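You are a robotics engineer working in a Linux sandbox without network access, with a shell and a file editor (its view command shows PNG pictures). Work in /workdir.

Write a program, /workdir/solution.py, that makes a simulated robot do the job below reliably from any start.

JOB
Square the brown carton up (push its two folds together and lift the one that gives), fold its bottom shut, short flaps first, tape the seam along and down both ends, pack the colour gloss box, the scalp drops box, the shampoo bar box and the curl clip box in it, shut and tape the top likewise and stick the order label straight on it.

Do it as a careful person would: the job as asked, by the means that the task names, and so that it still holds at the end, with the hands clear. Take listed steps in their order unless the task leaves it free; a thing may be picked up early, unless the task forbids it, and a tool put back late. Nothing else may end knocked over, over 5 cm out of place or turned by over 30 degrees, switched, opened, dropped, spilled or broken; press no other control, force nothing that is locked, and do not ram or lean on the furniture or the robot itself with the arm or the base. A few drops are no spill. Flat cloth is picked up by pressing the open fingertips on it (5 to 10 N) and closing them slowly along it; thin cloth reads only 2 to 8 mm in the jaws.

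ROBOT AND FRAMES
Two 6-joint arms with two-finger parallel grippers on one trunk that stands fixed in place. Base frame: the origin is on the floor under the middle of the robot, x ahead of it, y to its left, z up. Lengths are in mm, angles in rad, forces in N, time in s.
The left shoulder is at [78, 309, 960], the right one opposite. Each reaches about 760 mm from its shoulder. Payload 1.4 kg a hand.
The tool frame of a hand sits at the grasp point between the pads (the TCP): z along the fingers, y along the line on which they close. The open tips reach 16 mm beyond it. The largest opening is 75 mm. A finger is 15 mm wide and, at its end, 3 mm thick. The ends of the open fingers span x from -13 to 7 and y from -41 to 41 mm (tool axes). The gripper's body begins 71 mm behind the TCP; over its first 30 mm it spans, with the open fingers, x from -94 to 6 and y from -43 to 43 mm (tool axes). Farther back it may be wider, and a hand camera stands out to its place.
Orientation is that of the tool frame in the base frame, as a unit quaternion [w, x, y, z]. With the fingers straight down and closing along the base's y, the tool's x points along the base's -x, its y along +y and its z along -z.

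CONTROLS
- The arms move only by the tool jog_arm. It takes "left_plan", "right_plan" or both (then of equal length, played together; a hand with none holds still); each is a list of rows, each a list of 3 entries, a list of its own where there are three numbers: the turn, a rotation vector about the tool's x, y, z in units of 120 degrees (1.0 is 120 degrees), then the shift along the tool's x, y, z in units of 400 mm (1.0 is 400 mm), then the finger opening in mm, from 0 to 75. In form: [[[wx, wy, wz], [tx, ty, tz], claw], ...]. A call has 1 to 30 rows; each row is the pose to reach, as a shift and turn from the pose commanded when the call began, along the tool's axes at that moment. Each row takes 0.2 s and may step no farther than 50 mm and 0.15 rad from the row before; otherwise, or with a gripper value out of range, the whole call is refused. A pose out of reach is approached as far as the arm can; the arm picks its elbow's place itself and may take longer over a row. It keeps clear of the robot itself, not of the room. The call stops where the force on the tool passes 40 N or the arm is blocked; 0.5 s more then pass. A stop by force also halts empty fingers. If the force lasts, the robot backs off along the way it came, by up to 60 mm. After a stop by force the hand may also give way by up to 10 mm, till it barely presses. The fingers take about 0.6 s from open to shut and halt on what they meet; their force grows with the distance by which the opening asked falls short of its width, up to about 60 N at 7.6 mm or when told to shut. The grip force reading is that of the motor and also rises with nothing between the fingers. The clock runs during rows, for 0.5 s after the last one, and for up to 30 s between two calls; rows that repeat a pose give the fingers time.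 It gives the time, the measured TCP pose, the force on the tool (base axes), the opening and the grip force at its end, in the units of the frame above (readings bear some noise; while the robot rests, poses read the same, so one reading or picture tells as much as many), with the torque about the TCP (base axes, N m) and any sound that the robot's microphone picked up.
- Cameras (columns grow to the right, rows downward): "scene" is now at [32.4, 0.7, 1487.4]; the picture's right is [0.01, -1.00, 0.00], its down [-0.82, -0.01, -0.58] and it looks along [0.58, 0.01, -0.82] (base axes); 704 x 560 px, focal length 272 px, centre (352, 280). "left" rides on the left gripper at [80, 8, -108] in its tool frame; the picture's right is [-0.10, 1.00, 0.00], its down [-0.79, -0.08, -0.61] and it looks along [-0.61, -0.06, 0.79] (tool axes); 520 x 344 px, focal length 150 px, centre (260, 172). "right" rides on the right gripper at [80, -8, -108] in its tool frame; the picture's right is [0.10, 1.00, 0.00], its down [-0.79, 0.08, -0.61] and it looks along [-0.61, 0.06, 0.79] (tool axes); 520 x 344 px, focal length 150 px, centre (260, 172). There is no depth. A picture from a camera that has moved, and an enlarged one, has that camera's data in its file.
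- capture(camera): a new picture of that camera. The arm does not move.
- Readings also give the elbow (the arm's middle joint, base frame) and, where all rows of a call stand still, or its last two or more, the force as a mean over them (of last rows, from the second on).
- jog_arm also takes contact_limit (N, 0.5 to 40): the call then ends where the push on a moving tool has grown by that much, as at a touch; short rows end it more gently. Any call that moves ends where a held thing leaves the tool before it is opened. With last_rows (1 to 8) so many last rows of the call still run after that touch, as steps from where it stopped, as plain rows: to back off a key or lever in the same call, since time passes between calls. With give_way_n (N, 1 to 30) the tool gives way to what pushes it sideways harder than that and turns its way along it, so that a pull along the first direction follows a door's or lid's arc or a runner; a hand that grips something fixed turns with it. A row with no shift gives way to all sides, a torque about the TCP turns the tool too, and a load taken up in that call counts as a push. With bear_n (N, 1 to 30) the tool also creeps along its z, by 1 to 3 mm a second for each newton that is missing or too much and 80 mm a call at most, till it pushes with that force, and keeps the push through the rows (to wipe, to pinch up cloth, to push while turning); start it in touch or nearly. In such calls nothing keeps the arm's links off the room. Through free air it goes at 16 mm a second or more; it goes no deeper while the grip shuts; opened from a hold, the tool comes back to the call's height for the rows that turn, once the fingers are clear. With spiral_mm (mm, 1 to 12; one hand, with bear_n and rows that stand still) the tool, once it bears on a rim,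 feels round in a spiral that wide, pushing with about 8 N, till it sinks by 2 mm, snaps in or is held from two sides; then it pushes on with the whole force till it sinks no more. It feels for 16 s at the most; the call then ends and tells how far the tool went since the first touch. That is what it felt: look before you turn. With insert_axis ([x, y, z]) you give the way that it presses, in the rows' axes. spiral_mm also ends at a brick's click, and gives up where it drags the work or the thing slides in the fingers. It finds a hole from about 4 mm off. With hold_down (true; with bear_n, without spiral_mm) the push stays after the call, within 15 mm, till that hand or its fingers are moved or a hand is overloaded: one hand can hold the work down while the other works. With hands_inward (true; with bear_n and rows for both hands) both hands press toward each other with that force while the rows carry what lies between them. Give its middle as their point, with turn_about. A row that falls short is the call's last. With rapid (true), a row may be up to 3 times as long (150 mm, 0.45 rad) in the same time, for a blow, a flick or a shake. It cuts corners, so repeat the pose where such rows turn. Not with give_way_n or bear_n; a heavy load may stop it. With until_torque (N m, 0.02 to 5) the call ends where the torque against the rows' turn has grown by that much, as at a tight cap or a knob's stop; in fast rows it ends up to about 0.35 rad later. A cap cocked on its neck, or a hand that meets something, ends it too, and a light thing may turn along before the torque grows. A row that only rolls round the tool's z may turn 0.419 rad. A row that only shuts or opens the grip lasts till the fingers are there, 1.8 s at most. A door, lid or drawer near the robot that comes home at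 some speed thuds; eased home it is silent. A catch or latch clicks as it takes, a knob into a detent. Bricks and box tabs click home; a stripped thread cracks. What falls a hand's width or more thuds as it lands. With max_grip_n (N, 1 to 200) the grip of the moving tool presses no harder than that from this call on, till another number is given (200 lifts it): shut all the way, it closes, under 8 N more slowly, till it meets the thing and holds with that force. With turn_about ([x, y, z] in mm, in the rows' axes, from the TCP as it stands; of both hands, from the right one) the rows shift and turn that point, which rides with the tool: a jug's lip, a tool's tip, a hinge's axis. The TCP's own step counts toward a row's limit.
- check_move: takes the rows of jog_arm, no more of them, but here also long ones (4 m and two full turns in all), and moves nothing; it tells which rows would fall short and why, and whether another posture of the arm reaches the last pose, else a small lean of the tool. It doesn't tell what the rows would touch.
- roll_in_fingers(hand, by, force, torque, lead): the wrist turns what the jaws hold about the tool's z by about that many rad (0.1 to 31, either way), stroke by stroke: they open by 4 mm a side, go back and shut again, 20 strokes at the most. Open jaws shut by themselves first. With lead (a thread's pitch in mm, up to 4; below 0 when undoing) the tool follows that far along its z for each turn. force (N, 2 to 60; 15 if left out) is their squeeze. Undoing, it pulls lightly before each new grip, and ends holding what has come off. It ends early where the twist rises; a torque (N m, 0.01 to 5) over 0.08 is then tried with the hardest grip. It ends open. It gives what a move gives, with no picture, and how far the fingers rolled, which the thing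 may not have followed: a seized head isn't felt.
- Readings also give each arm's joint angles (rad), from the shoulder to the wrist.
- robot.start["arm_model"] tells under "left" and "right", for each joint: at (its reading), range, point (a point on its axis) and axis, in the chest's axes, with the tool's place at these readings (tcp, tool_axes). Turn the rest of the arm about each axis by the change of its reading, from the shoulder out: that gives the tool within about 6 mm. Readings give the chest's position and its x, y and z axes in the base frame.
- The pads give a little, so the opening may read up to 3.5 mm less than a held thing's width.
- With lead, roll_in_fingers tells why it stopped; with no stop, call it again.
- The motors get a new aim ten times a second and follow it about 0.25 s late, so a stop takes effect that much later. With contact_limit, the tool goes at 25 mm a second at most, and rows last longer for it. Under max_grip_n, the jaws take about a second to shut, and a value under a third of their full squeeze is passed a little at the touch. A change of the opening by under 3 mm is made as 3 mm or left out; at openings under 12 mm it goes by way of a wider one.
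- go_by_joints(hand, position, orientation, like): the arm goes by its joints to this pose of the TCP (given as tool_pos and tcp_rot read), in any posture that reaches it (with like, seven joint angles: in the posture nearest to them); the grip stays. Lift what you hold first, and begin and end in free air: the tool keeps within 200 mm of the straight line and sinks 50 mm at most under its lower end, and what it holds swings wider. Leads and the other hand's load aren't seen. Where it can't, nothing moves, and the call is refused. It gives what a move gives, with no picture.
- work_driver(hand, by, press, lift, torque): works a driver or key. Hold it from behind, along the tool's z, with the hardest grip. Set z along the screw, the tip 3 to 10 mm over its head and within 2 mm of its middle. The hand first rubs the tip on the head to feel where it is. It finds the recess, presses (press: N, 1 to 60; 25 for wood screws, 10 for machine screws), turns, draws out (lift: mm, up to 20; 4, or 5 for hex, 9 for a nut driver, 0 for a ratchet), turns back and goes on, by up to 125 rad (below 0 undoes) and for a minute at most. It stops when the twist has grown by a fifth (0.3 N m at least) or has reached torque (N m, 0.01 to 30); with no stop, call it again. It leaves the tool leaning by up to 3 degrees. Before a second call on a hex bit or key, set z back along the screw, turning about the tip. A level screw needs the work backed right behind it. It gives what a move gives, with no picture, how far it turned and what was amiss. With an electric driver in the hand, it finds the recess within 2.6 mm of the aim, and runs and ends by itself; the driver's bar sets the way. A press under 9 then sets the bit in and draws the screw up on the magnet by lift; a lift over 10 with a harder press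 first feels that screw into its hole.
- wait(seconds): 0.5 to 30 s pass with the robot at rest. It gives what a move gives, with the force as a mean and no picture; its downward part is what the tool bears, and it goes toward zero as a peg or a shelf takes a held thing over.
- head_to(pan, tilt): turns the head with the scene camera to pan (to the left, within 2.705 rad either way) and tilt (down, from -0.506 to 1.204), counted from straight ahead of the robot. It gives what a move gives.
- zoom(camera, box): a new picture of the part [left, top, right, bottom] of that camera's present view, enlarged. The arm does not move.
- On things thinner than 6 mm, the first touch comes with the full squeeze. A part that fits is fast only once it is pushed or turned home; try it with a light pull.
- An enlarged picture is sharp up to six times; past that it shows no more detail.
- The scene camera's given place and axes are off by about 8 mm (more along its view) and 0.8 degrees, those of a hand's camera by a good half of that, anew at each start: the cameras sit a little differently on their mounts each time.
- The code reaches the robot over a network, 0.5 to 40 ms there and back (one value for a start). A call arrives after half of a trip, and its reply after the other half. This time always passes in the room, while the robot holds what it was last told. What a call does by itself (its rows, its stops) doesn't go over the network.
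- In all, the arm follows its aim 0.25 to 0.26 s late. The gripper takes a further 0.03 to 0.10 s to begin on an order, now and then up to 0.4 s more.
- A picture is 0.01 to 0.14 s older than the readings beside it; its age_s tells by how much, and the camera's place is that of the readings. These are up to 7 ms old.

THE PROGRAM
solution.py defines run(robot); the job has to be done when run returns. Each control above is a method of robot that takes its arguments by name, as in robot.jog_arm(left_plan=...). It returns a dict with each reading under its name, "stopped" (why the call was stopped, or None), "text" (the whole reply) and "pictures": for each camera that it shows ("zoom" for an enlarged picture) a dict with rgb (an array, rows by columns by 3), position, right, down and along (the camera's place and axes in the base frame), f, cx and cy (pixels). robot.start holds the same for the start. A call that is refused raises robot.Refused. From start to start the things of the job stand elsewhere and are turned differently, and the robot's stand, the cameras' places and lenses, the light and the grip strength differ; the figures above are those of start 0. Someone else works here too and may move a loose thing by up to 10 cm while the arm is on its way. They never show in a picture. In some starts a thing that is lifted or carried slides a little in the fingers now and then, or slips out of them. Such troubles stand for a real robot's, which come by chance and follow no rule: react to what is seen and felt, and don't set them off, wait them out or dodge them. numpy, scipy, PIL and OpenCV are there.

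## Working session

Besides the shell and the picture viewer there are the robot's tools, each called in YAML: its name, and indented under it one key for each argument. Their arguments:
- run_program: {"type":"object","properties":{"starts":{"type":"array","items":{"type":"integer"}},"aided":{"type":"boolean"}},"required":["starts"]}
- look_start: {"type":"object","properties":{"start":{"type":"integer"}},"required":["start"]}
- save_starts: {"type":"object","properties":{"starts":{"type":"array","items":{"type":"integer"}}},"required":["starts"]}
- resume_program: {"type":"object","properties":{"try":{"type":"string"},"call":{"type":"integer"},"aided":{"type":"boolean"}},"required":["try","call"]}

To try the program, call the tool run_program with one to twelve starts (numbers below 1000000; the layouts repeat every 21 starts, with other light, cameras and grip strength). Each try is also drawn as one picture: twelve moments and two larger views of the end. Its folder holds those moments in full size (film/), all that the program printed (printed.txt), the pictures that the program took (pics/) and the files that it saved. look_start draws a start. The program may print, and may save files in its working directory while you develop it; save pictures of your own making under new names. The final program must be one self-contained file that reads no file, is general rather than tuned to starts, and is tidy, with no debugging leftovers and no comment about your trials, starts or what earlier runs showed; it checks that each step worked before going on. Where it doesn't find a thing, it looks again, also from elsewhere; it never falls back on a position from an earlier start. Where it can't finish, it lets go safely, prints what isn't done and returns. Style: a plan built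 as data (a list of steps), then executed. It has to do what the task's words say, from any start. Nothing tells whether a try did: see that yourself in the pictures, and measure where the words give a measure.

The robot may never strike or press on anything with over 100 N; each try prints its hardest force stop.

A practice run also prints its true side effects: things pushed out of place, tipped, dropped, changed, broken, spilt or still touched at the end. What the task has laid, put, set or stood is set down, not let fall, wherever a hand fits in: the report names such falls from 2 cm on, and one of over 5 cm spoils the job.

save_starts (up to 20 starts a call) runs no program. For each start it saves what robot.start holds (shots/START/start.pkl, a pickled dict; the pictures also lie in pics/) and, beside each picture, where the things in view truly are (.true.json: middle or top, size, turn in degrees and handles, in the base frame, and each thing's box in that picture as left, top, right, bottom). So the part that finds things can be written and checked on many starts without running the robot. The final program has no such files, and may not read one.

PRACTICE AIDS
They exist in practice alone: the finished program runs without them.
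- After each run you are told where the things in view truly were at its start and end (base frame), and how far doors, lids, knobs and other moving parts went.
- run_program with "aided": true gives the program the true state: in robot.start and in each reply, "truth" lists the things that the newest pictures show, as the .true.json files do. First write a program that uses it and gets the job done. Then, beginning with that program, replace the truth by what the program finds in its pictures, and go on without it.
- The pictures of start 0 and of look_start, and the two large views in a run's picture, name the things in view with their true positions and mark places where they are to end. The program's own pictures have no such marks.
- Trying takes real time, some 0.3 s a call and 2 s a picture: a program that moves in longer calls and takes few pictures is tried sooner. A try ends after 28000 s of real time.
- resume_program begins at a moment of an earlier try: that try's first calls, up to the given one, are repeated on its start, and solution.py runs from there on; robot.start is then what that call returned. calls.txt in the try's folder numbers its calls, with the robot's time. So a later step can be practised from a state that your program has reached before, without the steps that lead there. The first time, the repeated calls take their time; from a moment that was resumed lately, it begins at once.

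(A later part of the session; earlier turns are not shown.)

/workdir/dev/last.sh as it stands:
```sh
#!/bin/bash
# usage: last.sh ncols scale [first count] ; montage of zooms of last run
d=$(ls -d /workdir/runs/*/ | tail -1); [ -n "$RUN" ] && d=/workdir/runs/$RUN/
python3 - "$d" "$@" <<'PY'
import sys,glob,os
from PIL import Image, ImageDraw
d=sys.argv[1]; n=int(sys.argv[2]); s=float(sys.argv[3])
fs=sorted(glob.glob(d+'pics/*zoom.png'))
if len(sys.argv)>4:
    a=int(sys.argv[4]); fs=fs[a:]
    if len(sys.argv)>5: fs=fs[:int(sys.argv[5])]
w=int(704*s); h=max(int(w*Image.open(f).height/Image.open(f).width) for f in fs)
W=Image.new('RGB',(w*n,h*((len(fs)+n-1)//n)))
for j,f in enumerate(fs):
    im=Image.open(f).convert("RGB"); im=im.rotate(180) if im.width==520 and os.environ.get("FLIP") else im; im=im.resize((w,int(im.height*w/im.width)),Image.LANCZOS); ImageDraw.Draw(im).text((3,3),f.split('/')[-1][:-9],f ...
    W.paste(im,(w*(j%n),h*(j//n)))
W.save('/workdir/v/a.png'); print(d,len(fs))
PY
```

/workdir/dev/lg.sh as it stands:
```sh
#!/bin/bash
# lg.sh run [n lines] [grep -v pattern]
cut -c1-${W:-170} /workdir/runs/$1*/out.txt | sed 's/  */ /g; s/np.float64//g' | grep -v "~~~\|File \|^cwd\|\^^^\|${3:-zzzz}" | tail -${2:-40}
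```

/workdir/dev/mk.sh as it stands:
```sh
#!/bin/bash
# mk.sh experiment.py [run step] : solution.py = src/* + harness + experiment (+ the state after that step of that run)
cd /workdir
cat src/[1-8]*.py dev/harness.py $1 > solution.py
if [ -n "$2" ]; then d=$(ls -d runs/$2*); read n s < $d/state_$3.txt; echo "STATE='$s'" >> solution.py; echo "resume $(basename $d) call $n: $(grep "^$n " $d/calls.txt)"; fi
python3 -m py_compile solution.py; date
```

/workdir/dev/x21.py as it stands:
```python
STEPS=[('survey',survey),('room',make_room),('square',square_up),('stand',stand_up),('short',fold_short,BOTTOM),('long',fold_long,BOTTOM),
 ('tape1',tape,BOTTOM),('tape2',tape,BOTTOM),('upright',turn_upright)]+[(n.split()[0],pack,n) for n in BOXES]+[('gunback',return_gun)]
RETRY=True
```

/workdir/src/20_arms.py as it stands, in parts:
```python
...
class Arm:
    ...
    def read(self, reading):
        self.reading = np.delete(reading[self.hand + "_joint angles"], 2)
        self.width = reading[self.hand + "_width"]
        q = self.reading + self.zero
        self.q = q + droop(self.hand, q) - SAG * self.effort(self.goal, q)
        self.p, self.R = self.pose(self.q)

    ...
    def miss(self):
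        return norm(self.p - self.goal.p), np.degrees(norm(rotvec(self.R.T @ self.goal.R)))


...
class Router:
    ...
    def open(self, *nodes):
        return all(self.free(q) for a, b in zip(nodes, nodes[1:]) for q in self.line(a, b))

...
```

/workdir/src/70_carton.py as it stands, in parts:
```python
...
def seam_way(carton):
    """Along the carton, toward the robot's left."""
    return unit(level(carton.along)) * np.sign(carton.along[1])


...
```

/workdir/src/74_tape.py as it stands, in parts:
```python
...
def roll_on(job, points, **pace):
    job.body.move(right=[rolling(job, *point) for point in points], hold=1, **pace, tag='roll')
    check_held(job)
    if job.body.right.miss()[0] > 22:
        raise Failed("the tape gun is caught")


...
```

resume_program:
  try: "074_start12"
  call: 301
  aided: true

```text
start 12: the program ran to its end; ended at 1057 s after 245 calls; force stops 0; side effects: none; picture: runs/076_start12/film.png
truly, at the start (base frame, mm): brown carton middle [440.0, -145.0, 742.0], turned -90.0 degrees; colour gloss box middle [359.0, 245.0, 758.0], turned 14.0 degrees; brown carton inside top [398.0, -145.0, 818.0], turned -90.0 degrees; scalp drops box middle [491.0, 96.0, 758.0], turned 84.0 degrees; shampoo bar box middle [310.0, 81.0, 755.0], turned -53.0 degrees; curl clip box middle [533.0, 201.0, 752.0], turned -28.0 degrees; order label middle [590.0, 80.0, 815.0], turned -90.0 degrees; brown carton left bottom flap middle [358.0, -110.0, 748.0], turned to 0.0 degrees (shut 90.0, open 0.0); brown carton front bottom flap middle [354.0, -145.0, 742.0], turned to 0.0 degrees (shut 90.0, open 0.0); brown carton left wall middle [440.0, -110.0, 748.0], turned to 2.0 degrees (shut 90.0, open 0.0);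 brown carton back bottom flap middle [354.0, -295.0, 751.0], turned to 0.0 degrees (shut 90.0, open 0.0); brown carton left top flap middle [522.0, -110.0, 748.0], turned to 0.0 degrees (shut 90.0, open 0.0); brown carton front top flap middle [526.0, -145.0, 742.0], turned to 0.0 degrees (shut 90.0, open 0.0); brown carton back wall middle [440.0, -295.0, 751.0], turned to 178.0 degrees (shut 90.0, open 0.0); brown carton back top flap middle [526.0, -295.0, 751.0], turned to 0.0 degrees (shut 90.0, open 0.0); label feeder middle [616.0, 80.0, 777.0], turned -90.0 degrees
truly, at the end (base frame, mm): brown carton middle [357.0, -149.0, 864.0], turned -78.0 degrees; colour gloss box middle [359.0, 245.0, 758.0], turned 14.0 degrees; brown carton inside top [432.0, -133.0, 906.0], turned -78.0 degrees; scalp drops box middle [491.0, 96.0, 758.0], turned 84.0 degrees; shampoo bar box middle [438.0, 334.0, 755.0], turned 96.0 degrees; curl clip box middle [533.0, 201.0, 752.0], turned -28.0 degrees; order label middle [590.0, 80.0, 815.0], turned -90.0 degrees; red tape gun middle [457.0, -525.0, 769.0], turned 30.0 degrees; brown carton right wall middle [455.0, -246.0, 864.0], turned to 87.4 degrees (shut 90.0, open 0.0)
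truly, parts that move: brown carton left bottom flap turns from 90 (shut) to 0 (open) degrees: 0 at the start, 0 to 90.4 on the way, 89.9 at the end; brown carton front bottom flap turns from 90 (shut) to 0 (open) degrees: 0 at the start, 0 to 90.3 on the way, 90.2 at the end; brown carton left wall turns from 90 (shut) to 0 (open) degrees: 2 at the start, 2 to 87.7 on the way, 87.4 at the end; brown carton back bottom flap turns from 90 (shut) to 0 (open) degrees: 0 at the start, 0 to 90.4 on the way, 90.2 at the end; brown carton left top flap turns from 90 (shut) to 0 (open) degrees: 0 at the start, 0 to 0 on the way, 0 at the end; brown carton front top flap turns from 90 (shut) to 0 (open) degrees: 0 at the start, -5.3 to 0.5 on the way, -1.1 at the end; brown carton back wall turns from 90 (shut) to 0 (open) degrees: 178 at the start, 92.3 to 178 on the way, 92.6 at the end; brown carton back top flap turns from 90 (shut) to 0 (open) degrees: 0 at the start, 0 to 0.8 on the way, 0.8 at the end
tape1: the tape gun is caught
tape1: the tape gun is caught
tape1: the tape gun is caught
tape1: the tape gun is caught
failed in tape1
```

```bash
cd /workdir && W=150 dev/lg.sh 076 110 "^aim"
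```

```text
 seen #302 [ 424.3 -100.8 864. ] psi=94.3 ang=87.8 fb=52 rb=89 bb=51 lb=89 s=[0.59, 0.59] moved=[0. 0.] 0.0
 TRUE #302 [ 427.7 -101.5 864. ] psi=94.7 ang=87.8 fb=52 rb=89 bb=51 lb=89 up=[-0. 0.] n=1
 near #308 t=631.5 l tip=[420.6 24.1 884.5] e=[1.5 0. 0.6] re=[ 0.1 0.1 -0. ] w=0.0
 near #308 t=631.5 r tip=[ 428.6 -225.2 881.7] e=[-1.5 -0.3 -3. ] re=[-0.1 0.5 -0.1] w=0.0
 seen #313 [ 418.1 -148. 864. ] psi=104.7 ang=87.9 fb=52 rb=89 bb=51 lb=89 s=[0.57, 0.57] moved=[-0.3 2. ] -0.3
 TRUE #313 [ 421.8 -148.3 864. ] psi=104.9 ang=87.4 fb=53 rb=90 bb=52 lb=89 up=[ 0. -0.] n=11
 confirm [ 461. -537.8 10. ] 0.87
carry tape gun right [-50. -17.5 -4. ] [0.34, 0.0, -0.94] [ 461. -537.8 10. ] -> [ 461. -537.8 30. ]
 confirm [ 463.9 -536.7 9.6 -0.2] 0.8
 down #326 t=659.6 r tip=[ 422.1 -561.6 751. ] e=[-0.8 -0.2 1.2] re=[ 0.1 -0.1 -0.1] w=65.9
 shut #327 t=662.2 r tip=[ 423.5 -562.1 750.5] e=[ 0.6 -0.7 0.7] re=[-0.1 -0.1 0.3] w=21.8
 lift #328 t=664.1 r tip=[ 422.7 -560. 806.5] e=[-0.1 1.4 -3.3] re=[-0. 0.3 0.3] w=21.8
 lower #333 t=670.1 r tip=[ 432.3 -576.2 806.2] e=[ 0.3 -0.5 0.5] re=[-0.1 -0.1 0. ] w=21.8
 low #334 t=672.0 r tip=[ 431. -576.1 755.7] e=[-1. -0.5 -0.9] re=[0.2 0.2 0. ] w=21.8
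 set #335 t=673.4 r tip=[ 429.5 -573.9 749.7] e=[-2.3 1.7 -0.9] re=[0.1 0.6 0.2] w=21.8
 free #338 t=677.6 r tip=[ 432. -576.2 778.3] e=[-0.1 -0.4 2.6] re=[-0.2 -0.1 -0. ] w=61.8
 confirm [ 457.3 -537.9 30.3] 0.81
 confirm [ 457.3 -536.1 29.9 4.4] 0.92
 ?? #349 r e=[ 2.9 -3.6 0.8] p=[ 425.6 -579.8 796.3] q=[-0.88, 0.8, 1.58, 0.69, 1.22, 1.75] dq=[ 0.1 -0.3 0.6 0.5 0.1 0.2] cmd=[ 0.3 -2. -1. 
 down #351 t=697.6 r tip=[ 427.4 -573.5 755.1] e=[-0.1 0. 0.7] re=[-0. -0.2 0.2] w=65.8
 shut #352 t=700.2 r tip=[ 427.9 -574.6 754.8] e=[ 0.4 -1.1 0.4] re=[-0.2 -0.2 0.1] w=21.8
 lift #353 t=702.1 r tip=[ 426.2 -571.5 813.9] e=[-1.2 2. -0.4] re=[-0. 0.5 -0. ] w=21.8
 shut #359 t=716.2 l tip=[399.9 -82. 918.4] e=[-1.7 3. 3.7] re=[0.3 0.4 0. ] w=39.9
 seen #360 [ 417.3 -147.8 864. ] psi=104.5 ang=87.9 fb=90 rb=90 bb=90 lb=90 s=[0.54, 0.55] moved=[-0.8 0.2] -0.2
 TRUE #360 [ 421.1 -148.3 864. ] psi=104.7 ang=87.5 fb=90 rb=90 bb=90 lb=90 up=[-0. 0.] n=10
 reseat [0.6 0.9 1.8] [-0. 0.6 0.2] 0.79
 true ([492.0, -418.0, 946.0], 101.0, 92) est [ 486.3 -417.7 941.9] was [ 485.8 -419.4 942.2]
 near #368 t=731.0 r tip=[ 497.1 -402.8 987.6] e=[-2.1 1.6 -3.4] re=[ 0.8 1. -0.2] w=21.8
 roll #369 t=732.5 r tip=[ 496.3 -399.7 989.7] e=[-0.5 -4.7 -1.4] re=[-0.5 0.3 -0.7] w=21.8
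 roll #370 t=736.6 r tip=[ 484. -359.3 1051.4] e=[-11.8 33.7 10. ] re=[8.3 3.5 5.2] w=21.8
MISHAP tape1 the tape gun is caught # 370
 reseat [ 0.2 0.2 -0.9] [ 0. -2.7 0.1] 0.74
 true ([463.0, -534.0, 824.0], 30.0, 3) est [ 457.8 -536.4 827.7] was [ 457.8 -536.1 829.2]
 lower #383 t=760.2 r tip=[ 428.2 -572.9 810. ] e=[ 1.2 1. -0.6] re=[-0.1 -0.1 0.1] w=21.8
 low #384 t=762.1 r tip=[ 426.2 -574.6 761.7] e=[-0.8 -0.8 0.1] re=[ 0.3 -0.1 -0.3] w=21.8
 set #385 t=763.7 r tip=[ 425.7 -572.9 755.7] e=[-1.3 1. 0.1] re=[ 0.1 -0.1 0.1] w=21.8
 free #388 t=767.9 r tip=[ 426.8 -574.4 780.5] e=[-0.2 -0.4 -0.1] re=[-0.1 0. -0.1] w=61.8
 seen #393 [ 419.1 -147.6 864. ] psi=104.4 ang=87.9 fb=90 rb=90 bb=90 lb=90 s=[0.55, 0.56] moved=[1.8 0.2] -0.1
 TRUE #393 [ 423. -147.8 864. ] psi=104.6 ang=87.5 fb=90 rb=90 bb=90 lb=90 up=[-0. 0.] n=4
 confirm [ 455.9 -535.4 30.1] 0.83
 ?? #398 r e=[-4. 3.7 -3.4] p=[ 417.5 -571.9 816.6] q=[-0.88, 0.74, 1.59, 0.77, 1.22, 1.75] dq=[ 0.1 0. -1. -0.1 0.2 -0.1] cmd=[ 0.4 -1.8 0.
 confirm [ 456.8 -532.6 30.2 4.9] 0.9
 down #403 t=793.6 r tip=[ 426. -569.6 755.6] e=[-1.1 0.5 0.7] re=[0.1 0.1 0. ] w=65.8
 shut #404 t=796.2 r tip=[ 427.5 -569.6 755.3] e=[0.4 0.6 0.4] re=[ 0. -0.1 0.1] w=21.8
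 lift #405 t=798.1 r tip=[ 426.8 -569.3 814.1] e=[-0.1 0.8 -0.8] re=[-0.1 0.6 0. ] w=21.8
 shut #411 t=812.1 l tip=[390.2 -67.4 916.2] e=[-12.1 16.5 2. ] re=[3. 2.9 0.1] w=40.0
 seen #412 [ 422.9 -146.8 864. ] psi=104.4 ang=87.9 fb=90 rb=90 bb=90 lb=90 s=[0.53, 0.53] moved=[3.8 0.8] 0.1
 TRUE #412 [ 426. -146.9 864. ] psi=104.6 ang=87.5 fb=90 ft=-3 rb=90 bb=90 lb=90 up=[-0. 0.] n=10
 reseat [0. 0. 2.] [0.1 1.1 0. ] 0.79
 true ([499.0, -419.0, 948.0], 101.0, 92) est [ 493.2 -418.5 945.1] was [ 492.4 -419. 945.6]
 near #419 t=825.7 r tip=[ 504.2 -403.1 990.9] e=[-0.1 0.3 1.1] re=[-0. -0.1 0.1] w=21.8
 roll #420 t=827.3 r tip=[ 501.2 -398.3 985.4] e=[-0.7 -4.4 -4.3] re=[-0.4 0.5 -0.8] w=21.8
 roll #421 t=831.4 r tip=[ 488.8 -353.9 1047.9] e=[-11.9 37.7 7.9] re=[9. 4.3 6.1] w=21.8
MISHAP tape1 the tape gun is caught # 421
 reseat [ 0.2 0. -2. ] [ 0.3 -1.1 0. ] 0.77
 true ([461.0, -530.0, 827.0], 31.0, 1) est [ 456.6 -531.8 830.8] was [ 457.1 -531.6 829.8]
 lower #433 t=852.9 r tip=[ 427.5 -568.8 810.8] e=[0. 0.8 0.6] re=[ 0.2 -0.1 0. ] w=21.8
 low #436 t=857.2 r tip=[ 428.1 -571.5 762.9] e=[ 0.5 -1.8 1.6] re=[-0.1 -0.1 -0.1] w=21.8
 set #437 t=858.7 r tip=[ 425.6 -566.9 755.8] e=[-1.8 2.7 0.5] re=[0.4 0.2 0. ] w=21.8
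 free #440 t=863.1 r tip=[ 426.1 -568.2 779.1] e=[-1.2 1.4 -1.1] re=[ 0.4 0.6 -0.1] w=61.8
 seen #445 [ 425.8 -137.1 864. ] psi=101.4 ang=87.9 fb=90 rb=90 bb=90 lb=90 s=[0.54, 0.54] moved=[2.9 9.7] -3.0
 TRUE #445 [ 429.8 -137.6 864. ] psi=102.0 ang=87.4 fb=90 rb=90 bb=90 lb=90 up=[-0. 0.] n=3
 confirm [ 453.9 -530.4 30.2] 0.84
 confirm [ 456.1 -528.5 29.9 5.9] 0.9
 down #454 t=887.8 r tip=[ 425.7 -566.4 756.1] e=[-0.5 -0.6 0.2] re=[ 0.2 0.2 -0.2] w=65.8
 shut #455 t=890.4 r tip=[ 425.6 -566.7 755.9] e=[-0.6 -0.8 0. ] re=[-0.1 0.2 0.2] w=21.8
 lift #456 t=892.3 r tip=[ 428.2 -564.5 814.3] e=[ 1.9 1.3 -1.6] re=[ 0.1 -0.3 0.3] w=21.8
 shut #461 t=904.8 l tip=[401.3 -56.2 918.3] e=[-11.3 16.2 4.1] re=[4. 1.5 0.6] w=40.1
 seen #462 [ 426. -137.4 864. ] psi=101.5 ang=87.7 fb=90 rb=90 bb=90 lb=90 s=[0.54, 0.55] moved=[ 0.3 -0.3] 0.1
 TRUE #462 [ 429.5 -137.4 864. ] psi=102.1 ang=87.4 fb=90 rb=91 bb=90 lb=90 up=[ 0. -0.] n=10
 reseat [-2.1 0.4 2.3] [ 0. 0.5 -0.1] 0.78
 true ([489.0, -411.0, 951.0], 98.0, 92) est [ 483.4 -410. 947.1] was [ 480.9 -410.1 945.9]
 near #470 t=919.6 r tip=[ 493.4 -398.8 990.8] e=[-0.1 -1.3 1. ] re=[-0.1 -0.2 -0.1] w=21.8
 roll #471 t=921.1 r tip=[ 491.1 -391.3 990.2] e=[-0.5 -3.3 0.5] re=[-0.7 -0.2 -0.7] w=21.8
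 roll #472 t=925.3 r tip=[ 478.6 -348.5 1048.3] e=[-11.8 37.1 8.4] re=[8.6 3.6 6.3] w=21.8
MISHAP tape1 the tape gun is caught # 472
 reseat [ 2. 0.1 -0.3] [ 0.1 -5.4 0.3] 0.72
 true ([464.0, -525.0, 824.0], 31.0, 5) est [ 459.3 -527.4 827.2] was [ 457.6 -528. 830.9]
 lower #485 t=947.7 r tip=[ 426.3 -565.7 813.6] e=[0.3 0.3 0.5] re=[ 0.1 -0. -0.2] w=21.8
 low #486 t=949.7 r tip=[ 425.9 -565.3 763. ] e=[-0.2 0.6 -1.2] re=[ 0.3 -0.2 -0.1] w=21.8
 set #487 t=951.2 r tip=[ 424.2 -565.4 757.1] e=[-1.8 0.6 -1. ] re=[-0.1 0.2 0.2] w=21.8
 free #490 t=955.5 r tip=[ 425. -566.4 784.4] e=[-1. -0.4 1.3] re=[ 0.2 0.2 -0.1] w=61.8
 seen #495 [ 426.2 -136.8 864. ] psi=101.6 ang=87.8 fb=91 rb=90 bb=90 lb=90 s=[0.56, 0.56] moved=[0.2 0.6] 0.1
 TRUE #495 [ 429.8 -137.6 864. ] psi=102.0 ang=87.4 fb=91 rb=90 bb=90 lb=90 up=[-0. 0.] n=3
 confirm [ 454.2 -528.2 30. ] 0.84
 confirm [ 453.7 -528.2 29.6 4.8] 0.92
 down #505 t=981.0 r tip=[ 423.6 -566.4 755.5] e=[-0. -0.9 0.7] re=[-0.4 -0.1 0.1] w=65.8
 shut #506 t=983.6 r tip=[ 423.1 -565.7 755.6] e=[-0.6 -0.3 0.8] re=[ 0.1 -0.2 -0.1] w=21.8
 lift #507 t=985.5 r tip=[ 423.4 -563.5 813.6] e=[-0.1 1.9 -1.1] re=[-0.1 0.4 0.3] w=21.8
 shut #512 t=998.0 l tip=[401.6 -53.6 917.9] e=[-11.3 18.6 3.8] re=[4.1 1.8 1.2] w=40.1
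 seen #513 [ 428. -136.9 864. ] psi=101.4 ang=87.8 fb=90 rb=90 bb=90 lb=90 s=[0.54, 0.54] moved=[ 1.8 -0.1] -0.1
 TRUE #513 [ 431.4 -136.8 864. ] psi=102.1 ang=87.4 fb=90 rb=90 bb=90 lb=90 up=[-0.1 -0. ] n=10
 reseat [1.2 0.3 2. ] [0.1 0.7 0.1] 0.78
 true ([489.0, -409.0, 945.0], 98.0, 92) est [ 482.7 -408. 941.9] was [ 482.2 -409.5 943.2]
 near #520 t=1011.4 r tip=[ 496.7 -398.6 991.3] e=[ 0.7 0.1 -0.5] re=[-0. -0.1 0. ] w=21.8
 roll #521 t=1013.0 r tip=[ 492.7 -393.5 990. ] e=[-1.4 -4.3 -1.7] re=[-0.4 0.4 -1. ] w=21.8
 roll #522 t=1017.2 r tip=[ 479.1 -347.3 1049.7] e=[-13.7 39.3 7.7] re=[9.7 4.3 6.7] w=21.8
MISHAP tape1 the tape gun is caught # 522
 reseat [-0. 0.3 -2.1] [ 0.2 -0.7 0. ] 0.76
 true ([459.0, -525.0, 829.0], 30.0, 0) est [ 454. -527.7 832.2] was [ 454.5 -527.1 830.8]
 lower #535 t=1039.8 r tip=[ 421.4 -564.6 809. ] e=[-0.5 1.2 -1.1] re=[ 0.4 0.1 -0.3] w=21.8
 low #538 t=1044.0 r tip=[ 421.1 -566.7 760.7] e=[-0.9 -0.8 -0.4] re=[ 0.1 -0. -0.2] w=21.8
 set #539 t=1045.4 r tip=[ 422.2 -563.3 755.9] e=[0.2 2.3 0.8] re=[ 0.7 -0.3 0.1] w=21.8
 free #542 t=1049.8 r tip=[ 422.1 -566.9 779.6] e=[ 0.1 -1.1 -0.4] re=[ 0.1 -0. -0.1] w=61.8
```

```bash
cd /workdir && RUN=076_start12 dev/last.sh 3 0.7 5 6; ls runs/076_start12/pics | grep -v json | tr '\n' ' '; cat dev/x14.py | head -40
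```

```text
/workdir/runs/076_start12/ 6
348_zoom.png 349_zoom.png 360_zoom.png 363_zoom.png 371_zoom.png 388_zoom.png 396_zoom.png 409_zoom.png 415_right.png 431_right.png 444_zoom.png 445_zoom.png 451_zoom.png 464_zoom.png 469_right.png 484_right.png 498_zoom.png 499_zoom.png 504_zoom.png 516_zoom.png 521_right.png 538_right.png 550_zoom.png 551_zoom.png 557_zoom.png 569_zoom.png 574_right.png 589_right.png half = LENGTH / 2 + BOARD
def roller(job,tag):
    arm=job.body.right; p=arm.p+arm.R@job.held.at(*ROLLER); d=seam_way(job.carton); q=p-on_seam(job.carton,BOTTOM,0)
    log('     roller',tag,np.array([q@d,q@np.cross(d,EZ),q[2]]),'F',job.body.last['right_force'])
def view(job, hand, target, toward, distance, size):
    arm = job.body.arms[hand]; solids = job.solids(); other=job.body.arms[OTHER[hand]]; other=other.spheres_at(other.goal)
    eye=vec(80, 8 * SIDE[hand], -108); axis=unit(vec(-.61,-.06*SIDE[hand],.79))
    own=np.vstack([hand_spheres(hand,round(arm.goal.grip))[:-3],arm.load.spheres]); rel=own[:,:3]-eye; dist=np.linalg.norm(rel,axis=1)
    rays=[rot(EY,a)@rot(np.cross(axis,EY),b)@axis for a in (0,15,30) for b in (-45,-30,0,30,45)]
    rays=[r for r in rays if (np.arccos(rel@r/dist)-np.arcsin(np.minimum(own[:,3]/dist,1))).min()>0.12]
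    base = frame(toward, x=np.cross(toward, vec(.3, .2, .9)))
    opts=[(base@rot(heading(a),l)@rot(EZ,r)@frame(ray,y=EY).T,ray,l) for ray in rays for l in (0,20,40) for a in range(0,360,45 if l else 360) for r in range(0,360,30)]
    def way(R,ray,l): return Way(target-R@(eye+distance*ray),R,arm.goal.grip,ZERO,ZERO)
    def score(o,high):
        w=way(*o); cost=o[2]/100+norm(arm.solve(w)-arm.q)/8
        e=min(1,job.body.ease(hand,[(w,solids)],high+cost))
        return (e if e-cost<=high else min(e,apart(arm.spheres_at(w),other)/60))-cost
    o,e=best_of(opts,score); log('view',len(rays),round(e,2),o[1].round(2).tolist(),o[2])
    job.travel(**{hand:way(*o)}); peek(job,target,size,hand)
def test(job, end=BOTTOM):
    body, d = job.body, seam_way(job.carton)
    job.travel(right=rolling(job, end, -half - 45, -58, 125))
    see_held(job)
    body.move(right=rolling(job, end, -half - 22, -58, 125), step=10, exact=2); roller(job,'near')
    body.move(right=rolling(job, end, -half - 12, -58, 125, 6*d), step=4, hold=2); roller(job,'press')
    body.move(right=rolling(job,end,-half-12,-22,125,6*d+EZ), step=3, hold=1); roller(job,'upwall')
    body.move(right=[rolling(job,end,-half-12,-22,125),rolling(job,end,-half-45,-22,125)], step=6)
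    view(job,'right',on_seam(job.carton,end,-half,-30), unit(d-0.3*EZ), 260, 200)
    job.travel(right=rolling(job, end, -half - 45, -58, 125))
    body.move(right=rolling(job, end, -half - 22, -58, 125), step=10, exact=2); roller(job,'near')
    body.move(right=rolling(job, end, -half - 12, -58, 125, 6*d), step=4, hold=2); roller(job,'press')
    body.move(right=rolling(job,end,-half-12,-8,125,6*d+EZ), step=3, hold=1); roller(job,'upwall')
    body.move(right=rolling(job,end,-half-9,8,110,4*d), step=3, turn=3, hold=1); roller(job,'corner')
    body.move(right=rolling(job,end,-half+4,12,100,2*d-4*EZ), step=3, turn=3, hold=1); roller(job,'top')
    body.move(right=rolling(job,end,-60,12,85,1.5*d-6*EZ), step=6, turn=3, hold=1); roller(job,'along')
    body.move(right=[rolling(job,end,-60,12,85),rolling(job,end,-70,50,85)], step=6)
    view(job,'right',on_seam(job.carton,end,-half,-30), unit(d-0.3*EZ), 260, 200)
STEPS=[('hold',None),('test',test)]
```

View /workdir/v/a.png

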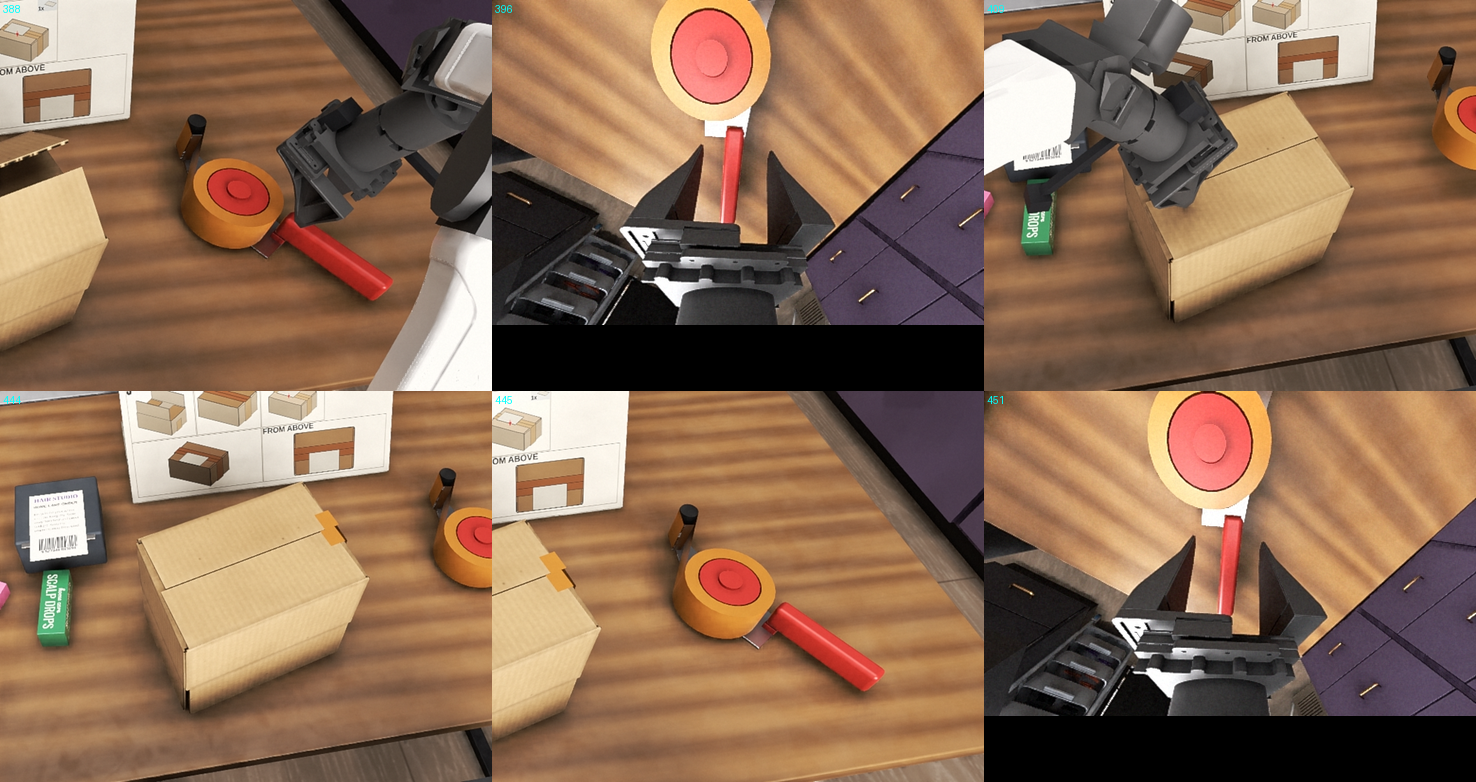

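```bash
cd /workdir && python3 - <<'EOF'
s=open('/workdir/src/74_tape.py').read()
s=s.replace('''    if job.body.right.miss()[0] > 22:
''','''    if (job.body.right.goal.p - job.body.right.p) @ seam_way(job.carton) > 24:
''')
open('/workdir/src/74_tape.py','w').write(s)
EOF
dev/mk.sh dev/x21.py 074_start12 long
```

```text
resume 074_start12 call 301: 301 614.7 s zoom
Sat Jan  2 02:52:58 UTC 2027
```

resume_program:
  try: "074_start12"
  call: 301
  aided: true

```text
start 12: the program ran to its end; ended at 1161 s after 267 calls; force stops 0; side effects: none; picture: runs/077_start12/film.png
truly, at the start (base frame, mm): brown carton middle [440.0, -145.0, 742.0], turned -90.0 degrees; colour gloss box middle [359.0, 245.0, 758.0], turned 14.0 degrees; brown carton inside top [398.0, -145.0, 818.0], turned -90.0 degrees; scalp drops box middle [491.0, 96.0, 758.0], turned 84.0 degrees; shampoo bar box middle [310.0, 81.0, 755.0], turned -53.0 degrees; curl clip box middle [533.0, 201.0, 752.0], turned -28.0 degrees; order label middle [590.0, 80.0, 815.0], turned -90.0 degrees; brown carton left bottom flap middle [358.0, -110.0, 748.0], turned to 0.0 degrees (shut 90.0, open 0.0); brown carton front bottom flap middle [354.0, -145.0, 742.0], turned to 0.0 degrees (shut 90.0, open 0.0); brown carton left wall middle [440.0, -110.0, 748.0], turned to 2.0 degrees (shut 90.0, open 0.0); brown carton back bottom flap middle [354.0, -295.0, 751.0], turned to 0.0 degrees (shut 90.0, open 0.0); brown carton left top flap middle [522.0, -110.0, 748.0], turned to 0.0 degrees (shut 90.0, open 0.0); brown carton front top flap middle [526.0, -145.0, 742.0], turned to 0.0 degrees (shut 90.0, open 0.0); brown carton back wall middle [440.0, -295.0, 751.0],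 turned to 178.0 degrees (shut 90.0, open 0.0); brown carton back top flap middle [526.0, -295.0, 751.0], turned to 0.0 degrees (shut 90.0, open 0.0); label feeder middle [616.0, 80.0, 777.0], turned -90.0 degrees
truly, at the end (base frame, mm): brown carton middle [350.0, -166.0, 864.0], turned -75.0 degrees; colour gloss box middle [359.0, 245.0, 758.0], turned 14.0 degrees; brown carton inside top [424.0, -147.0, 906.0], turned -75.0 degrees; scalp drops box middle [491.0, 96.0, 758.0], turned 84.0 degrees; shampoo bar box middle [438.0, 334.0, 755.0], turned 96.0 degrees; curl clip box middle [533.0, 201.0, 752.0], turned -28.0 degrees; order label middle [590.0, 80.0, 815.0], turned -90.0 degrees; brown carton right wall middle [454.0, -258.0, 864.0], turned to 87.5 degrees (shut 90.0, open 0.0); brown carton right bottom flap middle [445.0, -221.0, 908.0], turned to 90.4 degrees (shut 90.0, open 0.0)
truly, parts that move: brown carton left bottom flap turns from 90 (shut) to 0 (open) degrees: 0 at the start, 0 to 90.4 on the way, 90.3 at the end; brown carton front bottom flap turns from 90 (shut) to 0 (open) degrees: 0 at the start, 0 to 90.3 on the way, 90.3 at the end; brown carton left wall turns from 90 (shut) to 0 (open) degrees: 2 at the start, 2 to 87.7 on the way, 87.5 at the end; brown carton back bottom flap turns from 90 (shut) to 0 (open) degrees: 0 at the start, 0 to 90.4 on the way, 90.3 at the end; brown carton left top flap turns from 90 (shut) to 0 (open) degrees: 0 at the start, 0 to 0 on the way, 0 at the end; brown carton front top flap turns from 90 (shut) to 0 (open) degrees: 0 at the start, -3.3 to 0.6 on the way, -1 at the end; brown carton back wall turns from 90 (shut) to 0 (open) degrees: 178 at the start, 92.3 to 178 on the way, 92.5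 at the end; brown carton back top flap turns from 90 (shut) to 0 (open) degrees: 0 at the start, 0 to 0.8 on the way, 0.8 at the end
tape1: the tape does not hold the flaps
tape1: the tape does not hold the flaps
tape1: the tape does not hold the flaps
tape1: an arm was held up on its way
failed in tape1
```

```bash
cd /workdir && W=130 dev/lg.sh 077 150 "^aim\|confirm\| down \| free \| lift \| lower \| low \| set \| true \| near "
```

```text
 seen #302 [ 424.3 -100.8 864. ] psi=94.3 ang=87.8 fb=52 rb=89 bb=51 lb=89 s=[0.59, 0.59] moved=[0. 0.] 0.0
 TRUE #302 [ 427.7 -101.5 864. ] psi=94.7 ang=87.8 fb=52 rb=89 bb=51 lb=89 up=[-0. 0.] n=1
 seen #313 [ 418. -150.1 864. ] psi=104.6 ang=87.8 fb=52 rb=89 bb=51 lb=89 s=[0.57, 0.57] moved=[-0.5 -0.1] -0.4
 TRUE #313 [ 421.8 -150.5 864. ] psi=104.8 ang=87.4 fb=53 rb=90 bb=52 lb=89 up=[0. 0.] n=11
carry tape gun right [-50. -17.5 -4. ] [0.34, 0.0, -0.94] [ 461. -537.8 10. ] -> [ 461. -537.8 30. ]
 shut #328 t=662.8 r tip=[ 424.8 -561. 749.7] e=[ 0.5 -1.4 -0.8] re=[-0.2 0. -0.1] w=21.8
 shut #356 t=704.6 r tip=[ 429. -573.8 754.9] e=[ 0.5 1.4 -0.9] re=[0. 0.1 0.2] w=21.8
 shut #362 t=719.7 l tip=[401.2 -84.9 917.8] e=[-0.5 2.1 3.2] re=[ 0.7 -0.2 0.3] w=39.9
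 seen #363 [ 417.5 -149.9 864. ] psi=104.6 ang=87.9 fb=90 rb=90 bb=90 lb=90 s=[0.54, 0.55] moved=[-0.5 0.1] 0.0
 TRUE #363 [ 421. -150.3 864. ] psi=104.6 ang=87.6 fb=90 rb=90 bb=90 lb=90 up=[-0. 0.] n=10
 reseat [-0.6 -0.5 2.3] [ 0.1 0.4 -0.3] 0.8
 roll #371 t=735.0 r tip=[ 497.5 -399.6 988.5] e=[-0.2 -3.3 -0.2] re=[-1. -0. -0.8] w=21.8
 roll #372 t=739.2 r tip=[ 489.2 -372.7 1048.2] e=[-7.8 22.1 9.1] re=[5.7 2. 3.6] w=21.8
 roll #373 t=744.4 r tip=[ 473.7 -328.9 1078.3] e=[-12.5 25. -6.1] re=[7.3 4.4 3.5] w=21.8
 roll #374 t=748.3 r tip=[ 466.5 -299.2 1093.9] e=[-9.3 14. -8.1] re=[4.1 3.5 1.8] w=21.8
 roll #375 t=754.2 r tip=[ 439.6 -172.1 1113.2] e=[-0.9 4.5 -0.5] re=[1.3 0.5 0.4] w=21.8
 roll #380 t=768.1 r tip=[ 415.1 -65.9 1112.5] e=[0.9 9.2 1.4] re=[ 2.5 -0.3 1. ] w=21.8
 reseat [ 0.2 0.3 -2. ] [ 0.2 -0.9 0.1] 0.77
 seen #400 [ 418. -149.6 864. ] psi=104.4 ang=88.2 fb=89 rb=90 bb=37 lb=90 s=[0.43, 0.43, 0.43, 0.44, 0.44] moved=[0.5 0.4] -0.
 TRUE #400 [ 421.6 -150.1 864. ] psi=104.8 ang=87.6 fb=89 rb=90 bb=37 lb=90 up=[-0. 0.] n=4
MISHAP tape1 the tape does not hold the flaps # 400
 seen #408 [ 417.7 -149.5 864. ] psi=104.3 ang=88.4 fb=90 rb=90 bb=36 lb=90 s=[0.43, 0.44] moved=[-0.2 0.1] -0.1
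 TRUE #408 [ 421.6 -150.1 864. ] psi=104.8 ang=87.6 fb=90 rb=90 bb=36 lb=90 up=[-0. 0.] n=4
 shut #419 t=842.3 r tip=[ 429.4 -572.9 756.9] e=[ 0.5 -1.2 0.9] re=[-0.2 -0.1 0.3] w=21.8
 shut #425 t=857.3 l tip=[387.8 -70.1 917.2] e=[-13.3 15.5 3.1] re=[3.8 2.3 0.1] w=40.0
 seen #426 [ 420.1 -149.6 864. ] psi=104.2 ang=88.2 fb=90 rb=90 bb=90 lb=90 s=[0.48, 0.48] moved=[ 2.4 -0.2] -0.1
 TRUE #426 [ 423.2 -149.4 864. ] psi=104.7 ang=87.6 fb=90 rb=90 bb=90 lb=90 up=[ 0. -0.] n=10
 reseat [-2.7 0.8 1.2] [ 0.1 -0.1 0.1] 0.76
 roll #434 t=872.6 r tip=[ 496.3 -399.6 985.3] e=[-0.7 -4.3 -2.9] re=[-0.4 0.3 -0.8] w=21.8
 roll #435 t=876.8 r tip=[ 482.8 -356.2 1048.2] e=[-13. 36.8 9.4] re=[9.8 4.2 6.1] w=21.8
 roll #436 t=882.0 r tip=[ 474.6 -328.5 1078.4] e=[-11.3 24.6 -5.3] re=[7.1 3.8 3.7] w=21.8
 roll #437 t=885.9 r tip=[ 467.1 -297.9 1093.1] e=[-8.5 14.5 -7.9] re=[4.6 3.3 1.9] w=21.8
 roll #438 t=891.7 r tip=[ 440.9 -169.8 1112.1] e=[-0.4 6.1 -0.2] re=[1.7 0.7 1.2] w=21.8
 roll #443 t=905.9 r tip=[ 417.7 -63.3 1111.1] e=[ 2. 11.2 1.6] re=[ 3.1 -0.1 1.3] w=21.8
 reseat [-0.2 0.4 0.5] [0.1 0.7 0.1] 0.72
 seen #463 [ 418.5 -149.9 864. ] psi=104.5 ang=87.9 fb=90 rb=90 bb=37 lb=90 s=[0.44, 0.43, 0.41, 0.43, 0.44] moved=[-1.6 -0.3] 0
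 TRUE #463 [ 421.7 -149.9 864.9] psi=105.1 ang=87.6 fb=90 rb=90 bb=37 lb=90 up=[-0.6 -0.6] n=4
MISHAP tape1 the tape does not hold the flaps # 463
 seen #471 [ 418.5 -149.9 864. ] psi=104.5 ang=87.9 fb=90 rb=90 bb=37 lb=90 s=[0.42, 0.42] moved=[0. 0.] 0.0
 TRUE #471 [ 421.7 -149.9 864.9] psi=105.1 ang=87.6 fb=90 rb=90 bb=37 lb=90 up=[-0.6 -0.6] n=4
 shut #482 t=980.7 r tip=[ 430.2 -569.6 754.9] e=[ 0.1 -0. -0.6] re=[ 0. -0.2 0.1] w=21.8
 shut #489 t=996.9 l tip=[389.6 -70.7 916.8] e=[-12.2 15.5 2.6] re=[3.4 2.2 0.6] w=40.0
 seen #490 [ 420.3 -149.5 864. ] psi=104.3 ang=88.1 fb=90 rb=90 bb=90 lb=90 s=[0.48, 0.48] moved=[1.8 0.4] -0.1
 TRUE #490 [ 423.4 -149.4 864. ] psi=104.7 ang=87.6 fb=90 rb=90 bb=90 lb=90 up=[ 0.1 -0. ] n=10
 reseat [-3. 0.3 0.1] [ 0.1 -0. 0.1] 0.77
 roll #499 t=1013.7 r tip=[ 498.8 -399.4 985.9] e=[-1.3 -4.8 -1.3] re=[-0.3 0.1 -0.8] w=21.8
 roll #500 t=1017.9 r tip=[ 482.7 -352.7 1046.1] e=[-16.1 39.6 8.5] re=[10.1 5. 6. ] w=21.8
 roll #501 t=1022.8 r tip=[ 476.7 -327.2 1078.2] e=[-12.3 25.4 -4.5] re=[7.3 4.2 3.7] w=21.8
 roll #502 t=1026.8 r tip=[ 469.6 -298.3 1092. ] e=[-9.1 13.9 -8.1] re=[4.1 3.4 1.9] w=21.8
 roll #503 t=1032.5 r tip=[ 442.8 -170.8 1110.6] e=[-1.4 5.2 -1. ] re=[1.1 0.8 0.9] w=21.8
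 roll #508 t=1046.5 r tip=[ 420.1 -65.2 1110.5] e=[1.6 9.6 1.5] re=[ 3. -0.1 1. ] w=21.8
 reseat [-0. 0.1 0. ] [0.1 0.5 0.1] 0.73
 seen #529 [ 418.8 -149.8 864. ] psi=104.4 ang=88.2 fb=90 rb=90 bb=36 lb=90 s=[0.43, 0.43, 0.43, 0.43, 0.43] moved=[-1.5 -0.3] 0
 TRUE #529 [ 423. -150.8 864. ] psi=104.6 ang=87.5 fb=90 rb=90 bb=36 lb=90 up=[-0. 0.] n=4
MISHAP tape1 the tape does not hold the flaps # 529
 seen #537 [ 418.8 -150.1 864. ] psi=104.3 ang=88.2 fb=90 rb=90 bb=36 lb=90 s=[0.43, 0.43] moved=[-0. -0.2] -0.1
 TRUE #537 [ 423. -150.8 864. ] psi=104.6 ang=87.5 fb=90 rb=90 bb=36 lb=90 up=[-0. 0.] n=4
 shut #549 t=1122.0 r tip=[ 428. -566.6 753.5] e=[ 0.1 -0.5 -0.1] re=[ 0.1 0.1 -0.1] w=21.8
 ?? #555 l e=[ 1.8 -2. 5.8] p=[402.3 -80.2 994.7] q=[0.75, 0.7, 0.9, 0.99, 1.26, -0.49] dq=[-0.1 -0.3 1.6 -0.6 -0.2 -0.1] cmd
 shut #556 t=1138.0 l tip=[388.8 -70.8 915.4] e=[-13.5 15.4 1.3] re=[3.7 2.2 0.2] w=40.0
 seen #557 [ 421.5 -149.9 864. ] psi=104.3 ang=88.0 fb=90 rb=90 bb=90 lb=90 s=[0.48, 0.48] moved=[2.7 0.1] -0.0
 TRUE #557 [ 424.9 -149.7 864. ] psi=104.8 ang=87.5 fb=90 rb=90 bb=90 lb=90 up=[0. 0.] n=10
 STOP 559 stopped in row 7 (right hand): the held thing left the tool; the commanded pose is now the measured one
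 TEXT 559 heard: thud
 ?? #559 r e=[ 5.1 -0.2 30.6] p=[ 501.1 -434.9 1025.3] q=[-0.64, 0.24, 1.92, -0.09, 0.51, 0.16] dq=[ 0.1 1.3 3.3 -0.6 2.4 -0.
MISHAP tape1 an arm was held up on its way # 560
 ?? #561 l e=[ 8.5 -7.6 59.1] p=[398.7 -71.8 992.6] q=[0.74, 0.55, 1.19, 0.77, 1.26, -0.49] dq=[ 0.2 6. 0.5 2.4 0.4 -0.2] c
 ?? #563 l e=[ 5.3 -8.7 -50.2] p=[175.3 551.3 949.8] q=[-1.16, 0.31, 1.64, 1.29, 1.37, -0.13] dq=[ 4.2 -3.7 -8.3 6.8 11.5 5.
```

```bash
cd /workdir && ls runs/077_start12/film runs/077_start12/pics | grep -v json | tr '\n' ' '; python3 - <<'EOF'
from PIL import Image
im=Image.open('/workdir/runs/077_start12/film.png'); print(im.size)
im.crop((0,400,1280,1000)).save('/workdir/v/a.png')
EOF
```

```text
runs/077_start12/film: 00_615s.png 01_650s.png 02_688s.png 03_727s.png 04_768s.png 05_817s.png 06_915s.png 07_964s.png 08_1018s.png 09_1073s.png 10_1131s.png 11_1161s.png  runs/077_start12/pics: 348_zoom.png 349_zoom.png 360_zoom.png 363_zoom.png 371_zoom.png 391_zoom.png 399_zoom.png 412_zoom.png 418_right.png 439_right.png 451_zoom.png 460_zoom.png 461_zoom.png 467_zoom.png 478_zoom.png 484_right.png 505_right.png 517_zoom.png 525_zoom.png 526_zoom.png 532_zoom.png 545_zoom.png 550_right.png 572_right.png 586_zoom.png 594_zoom.png 595_zoom.png 601_zoom.png 615_zoom.png (1280, 1000)
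```

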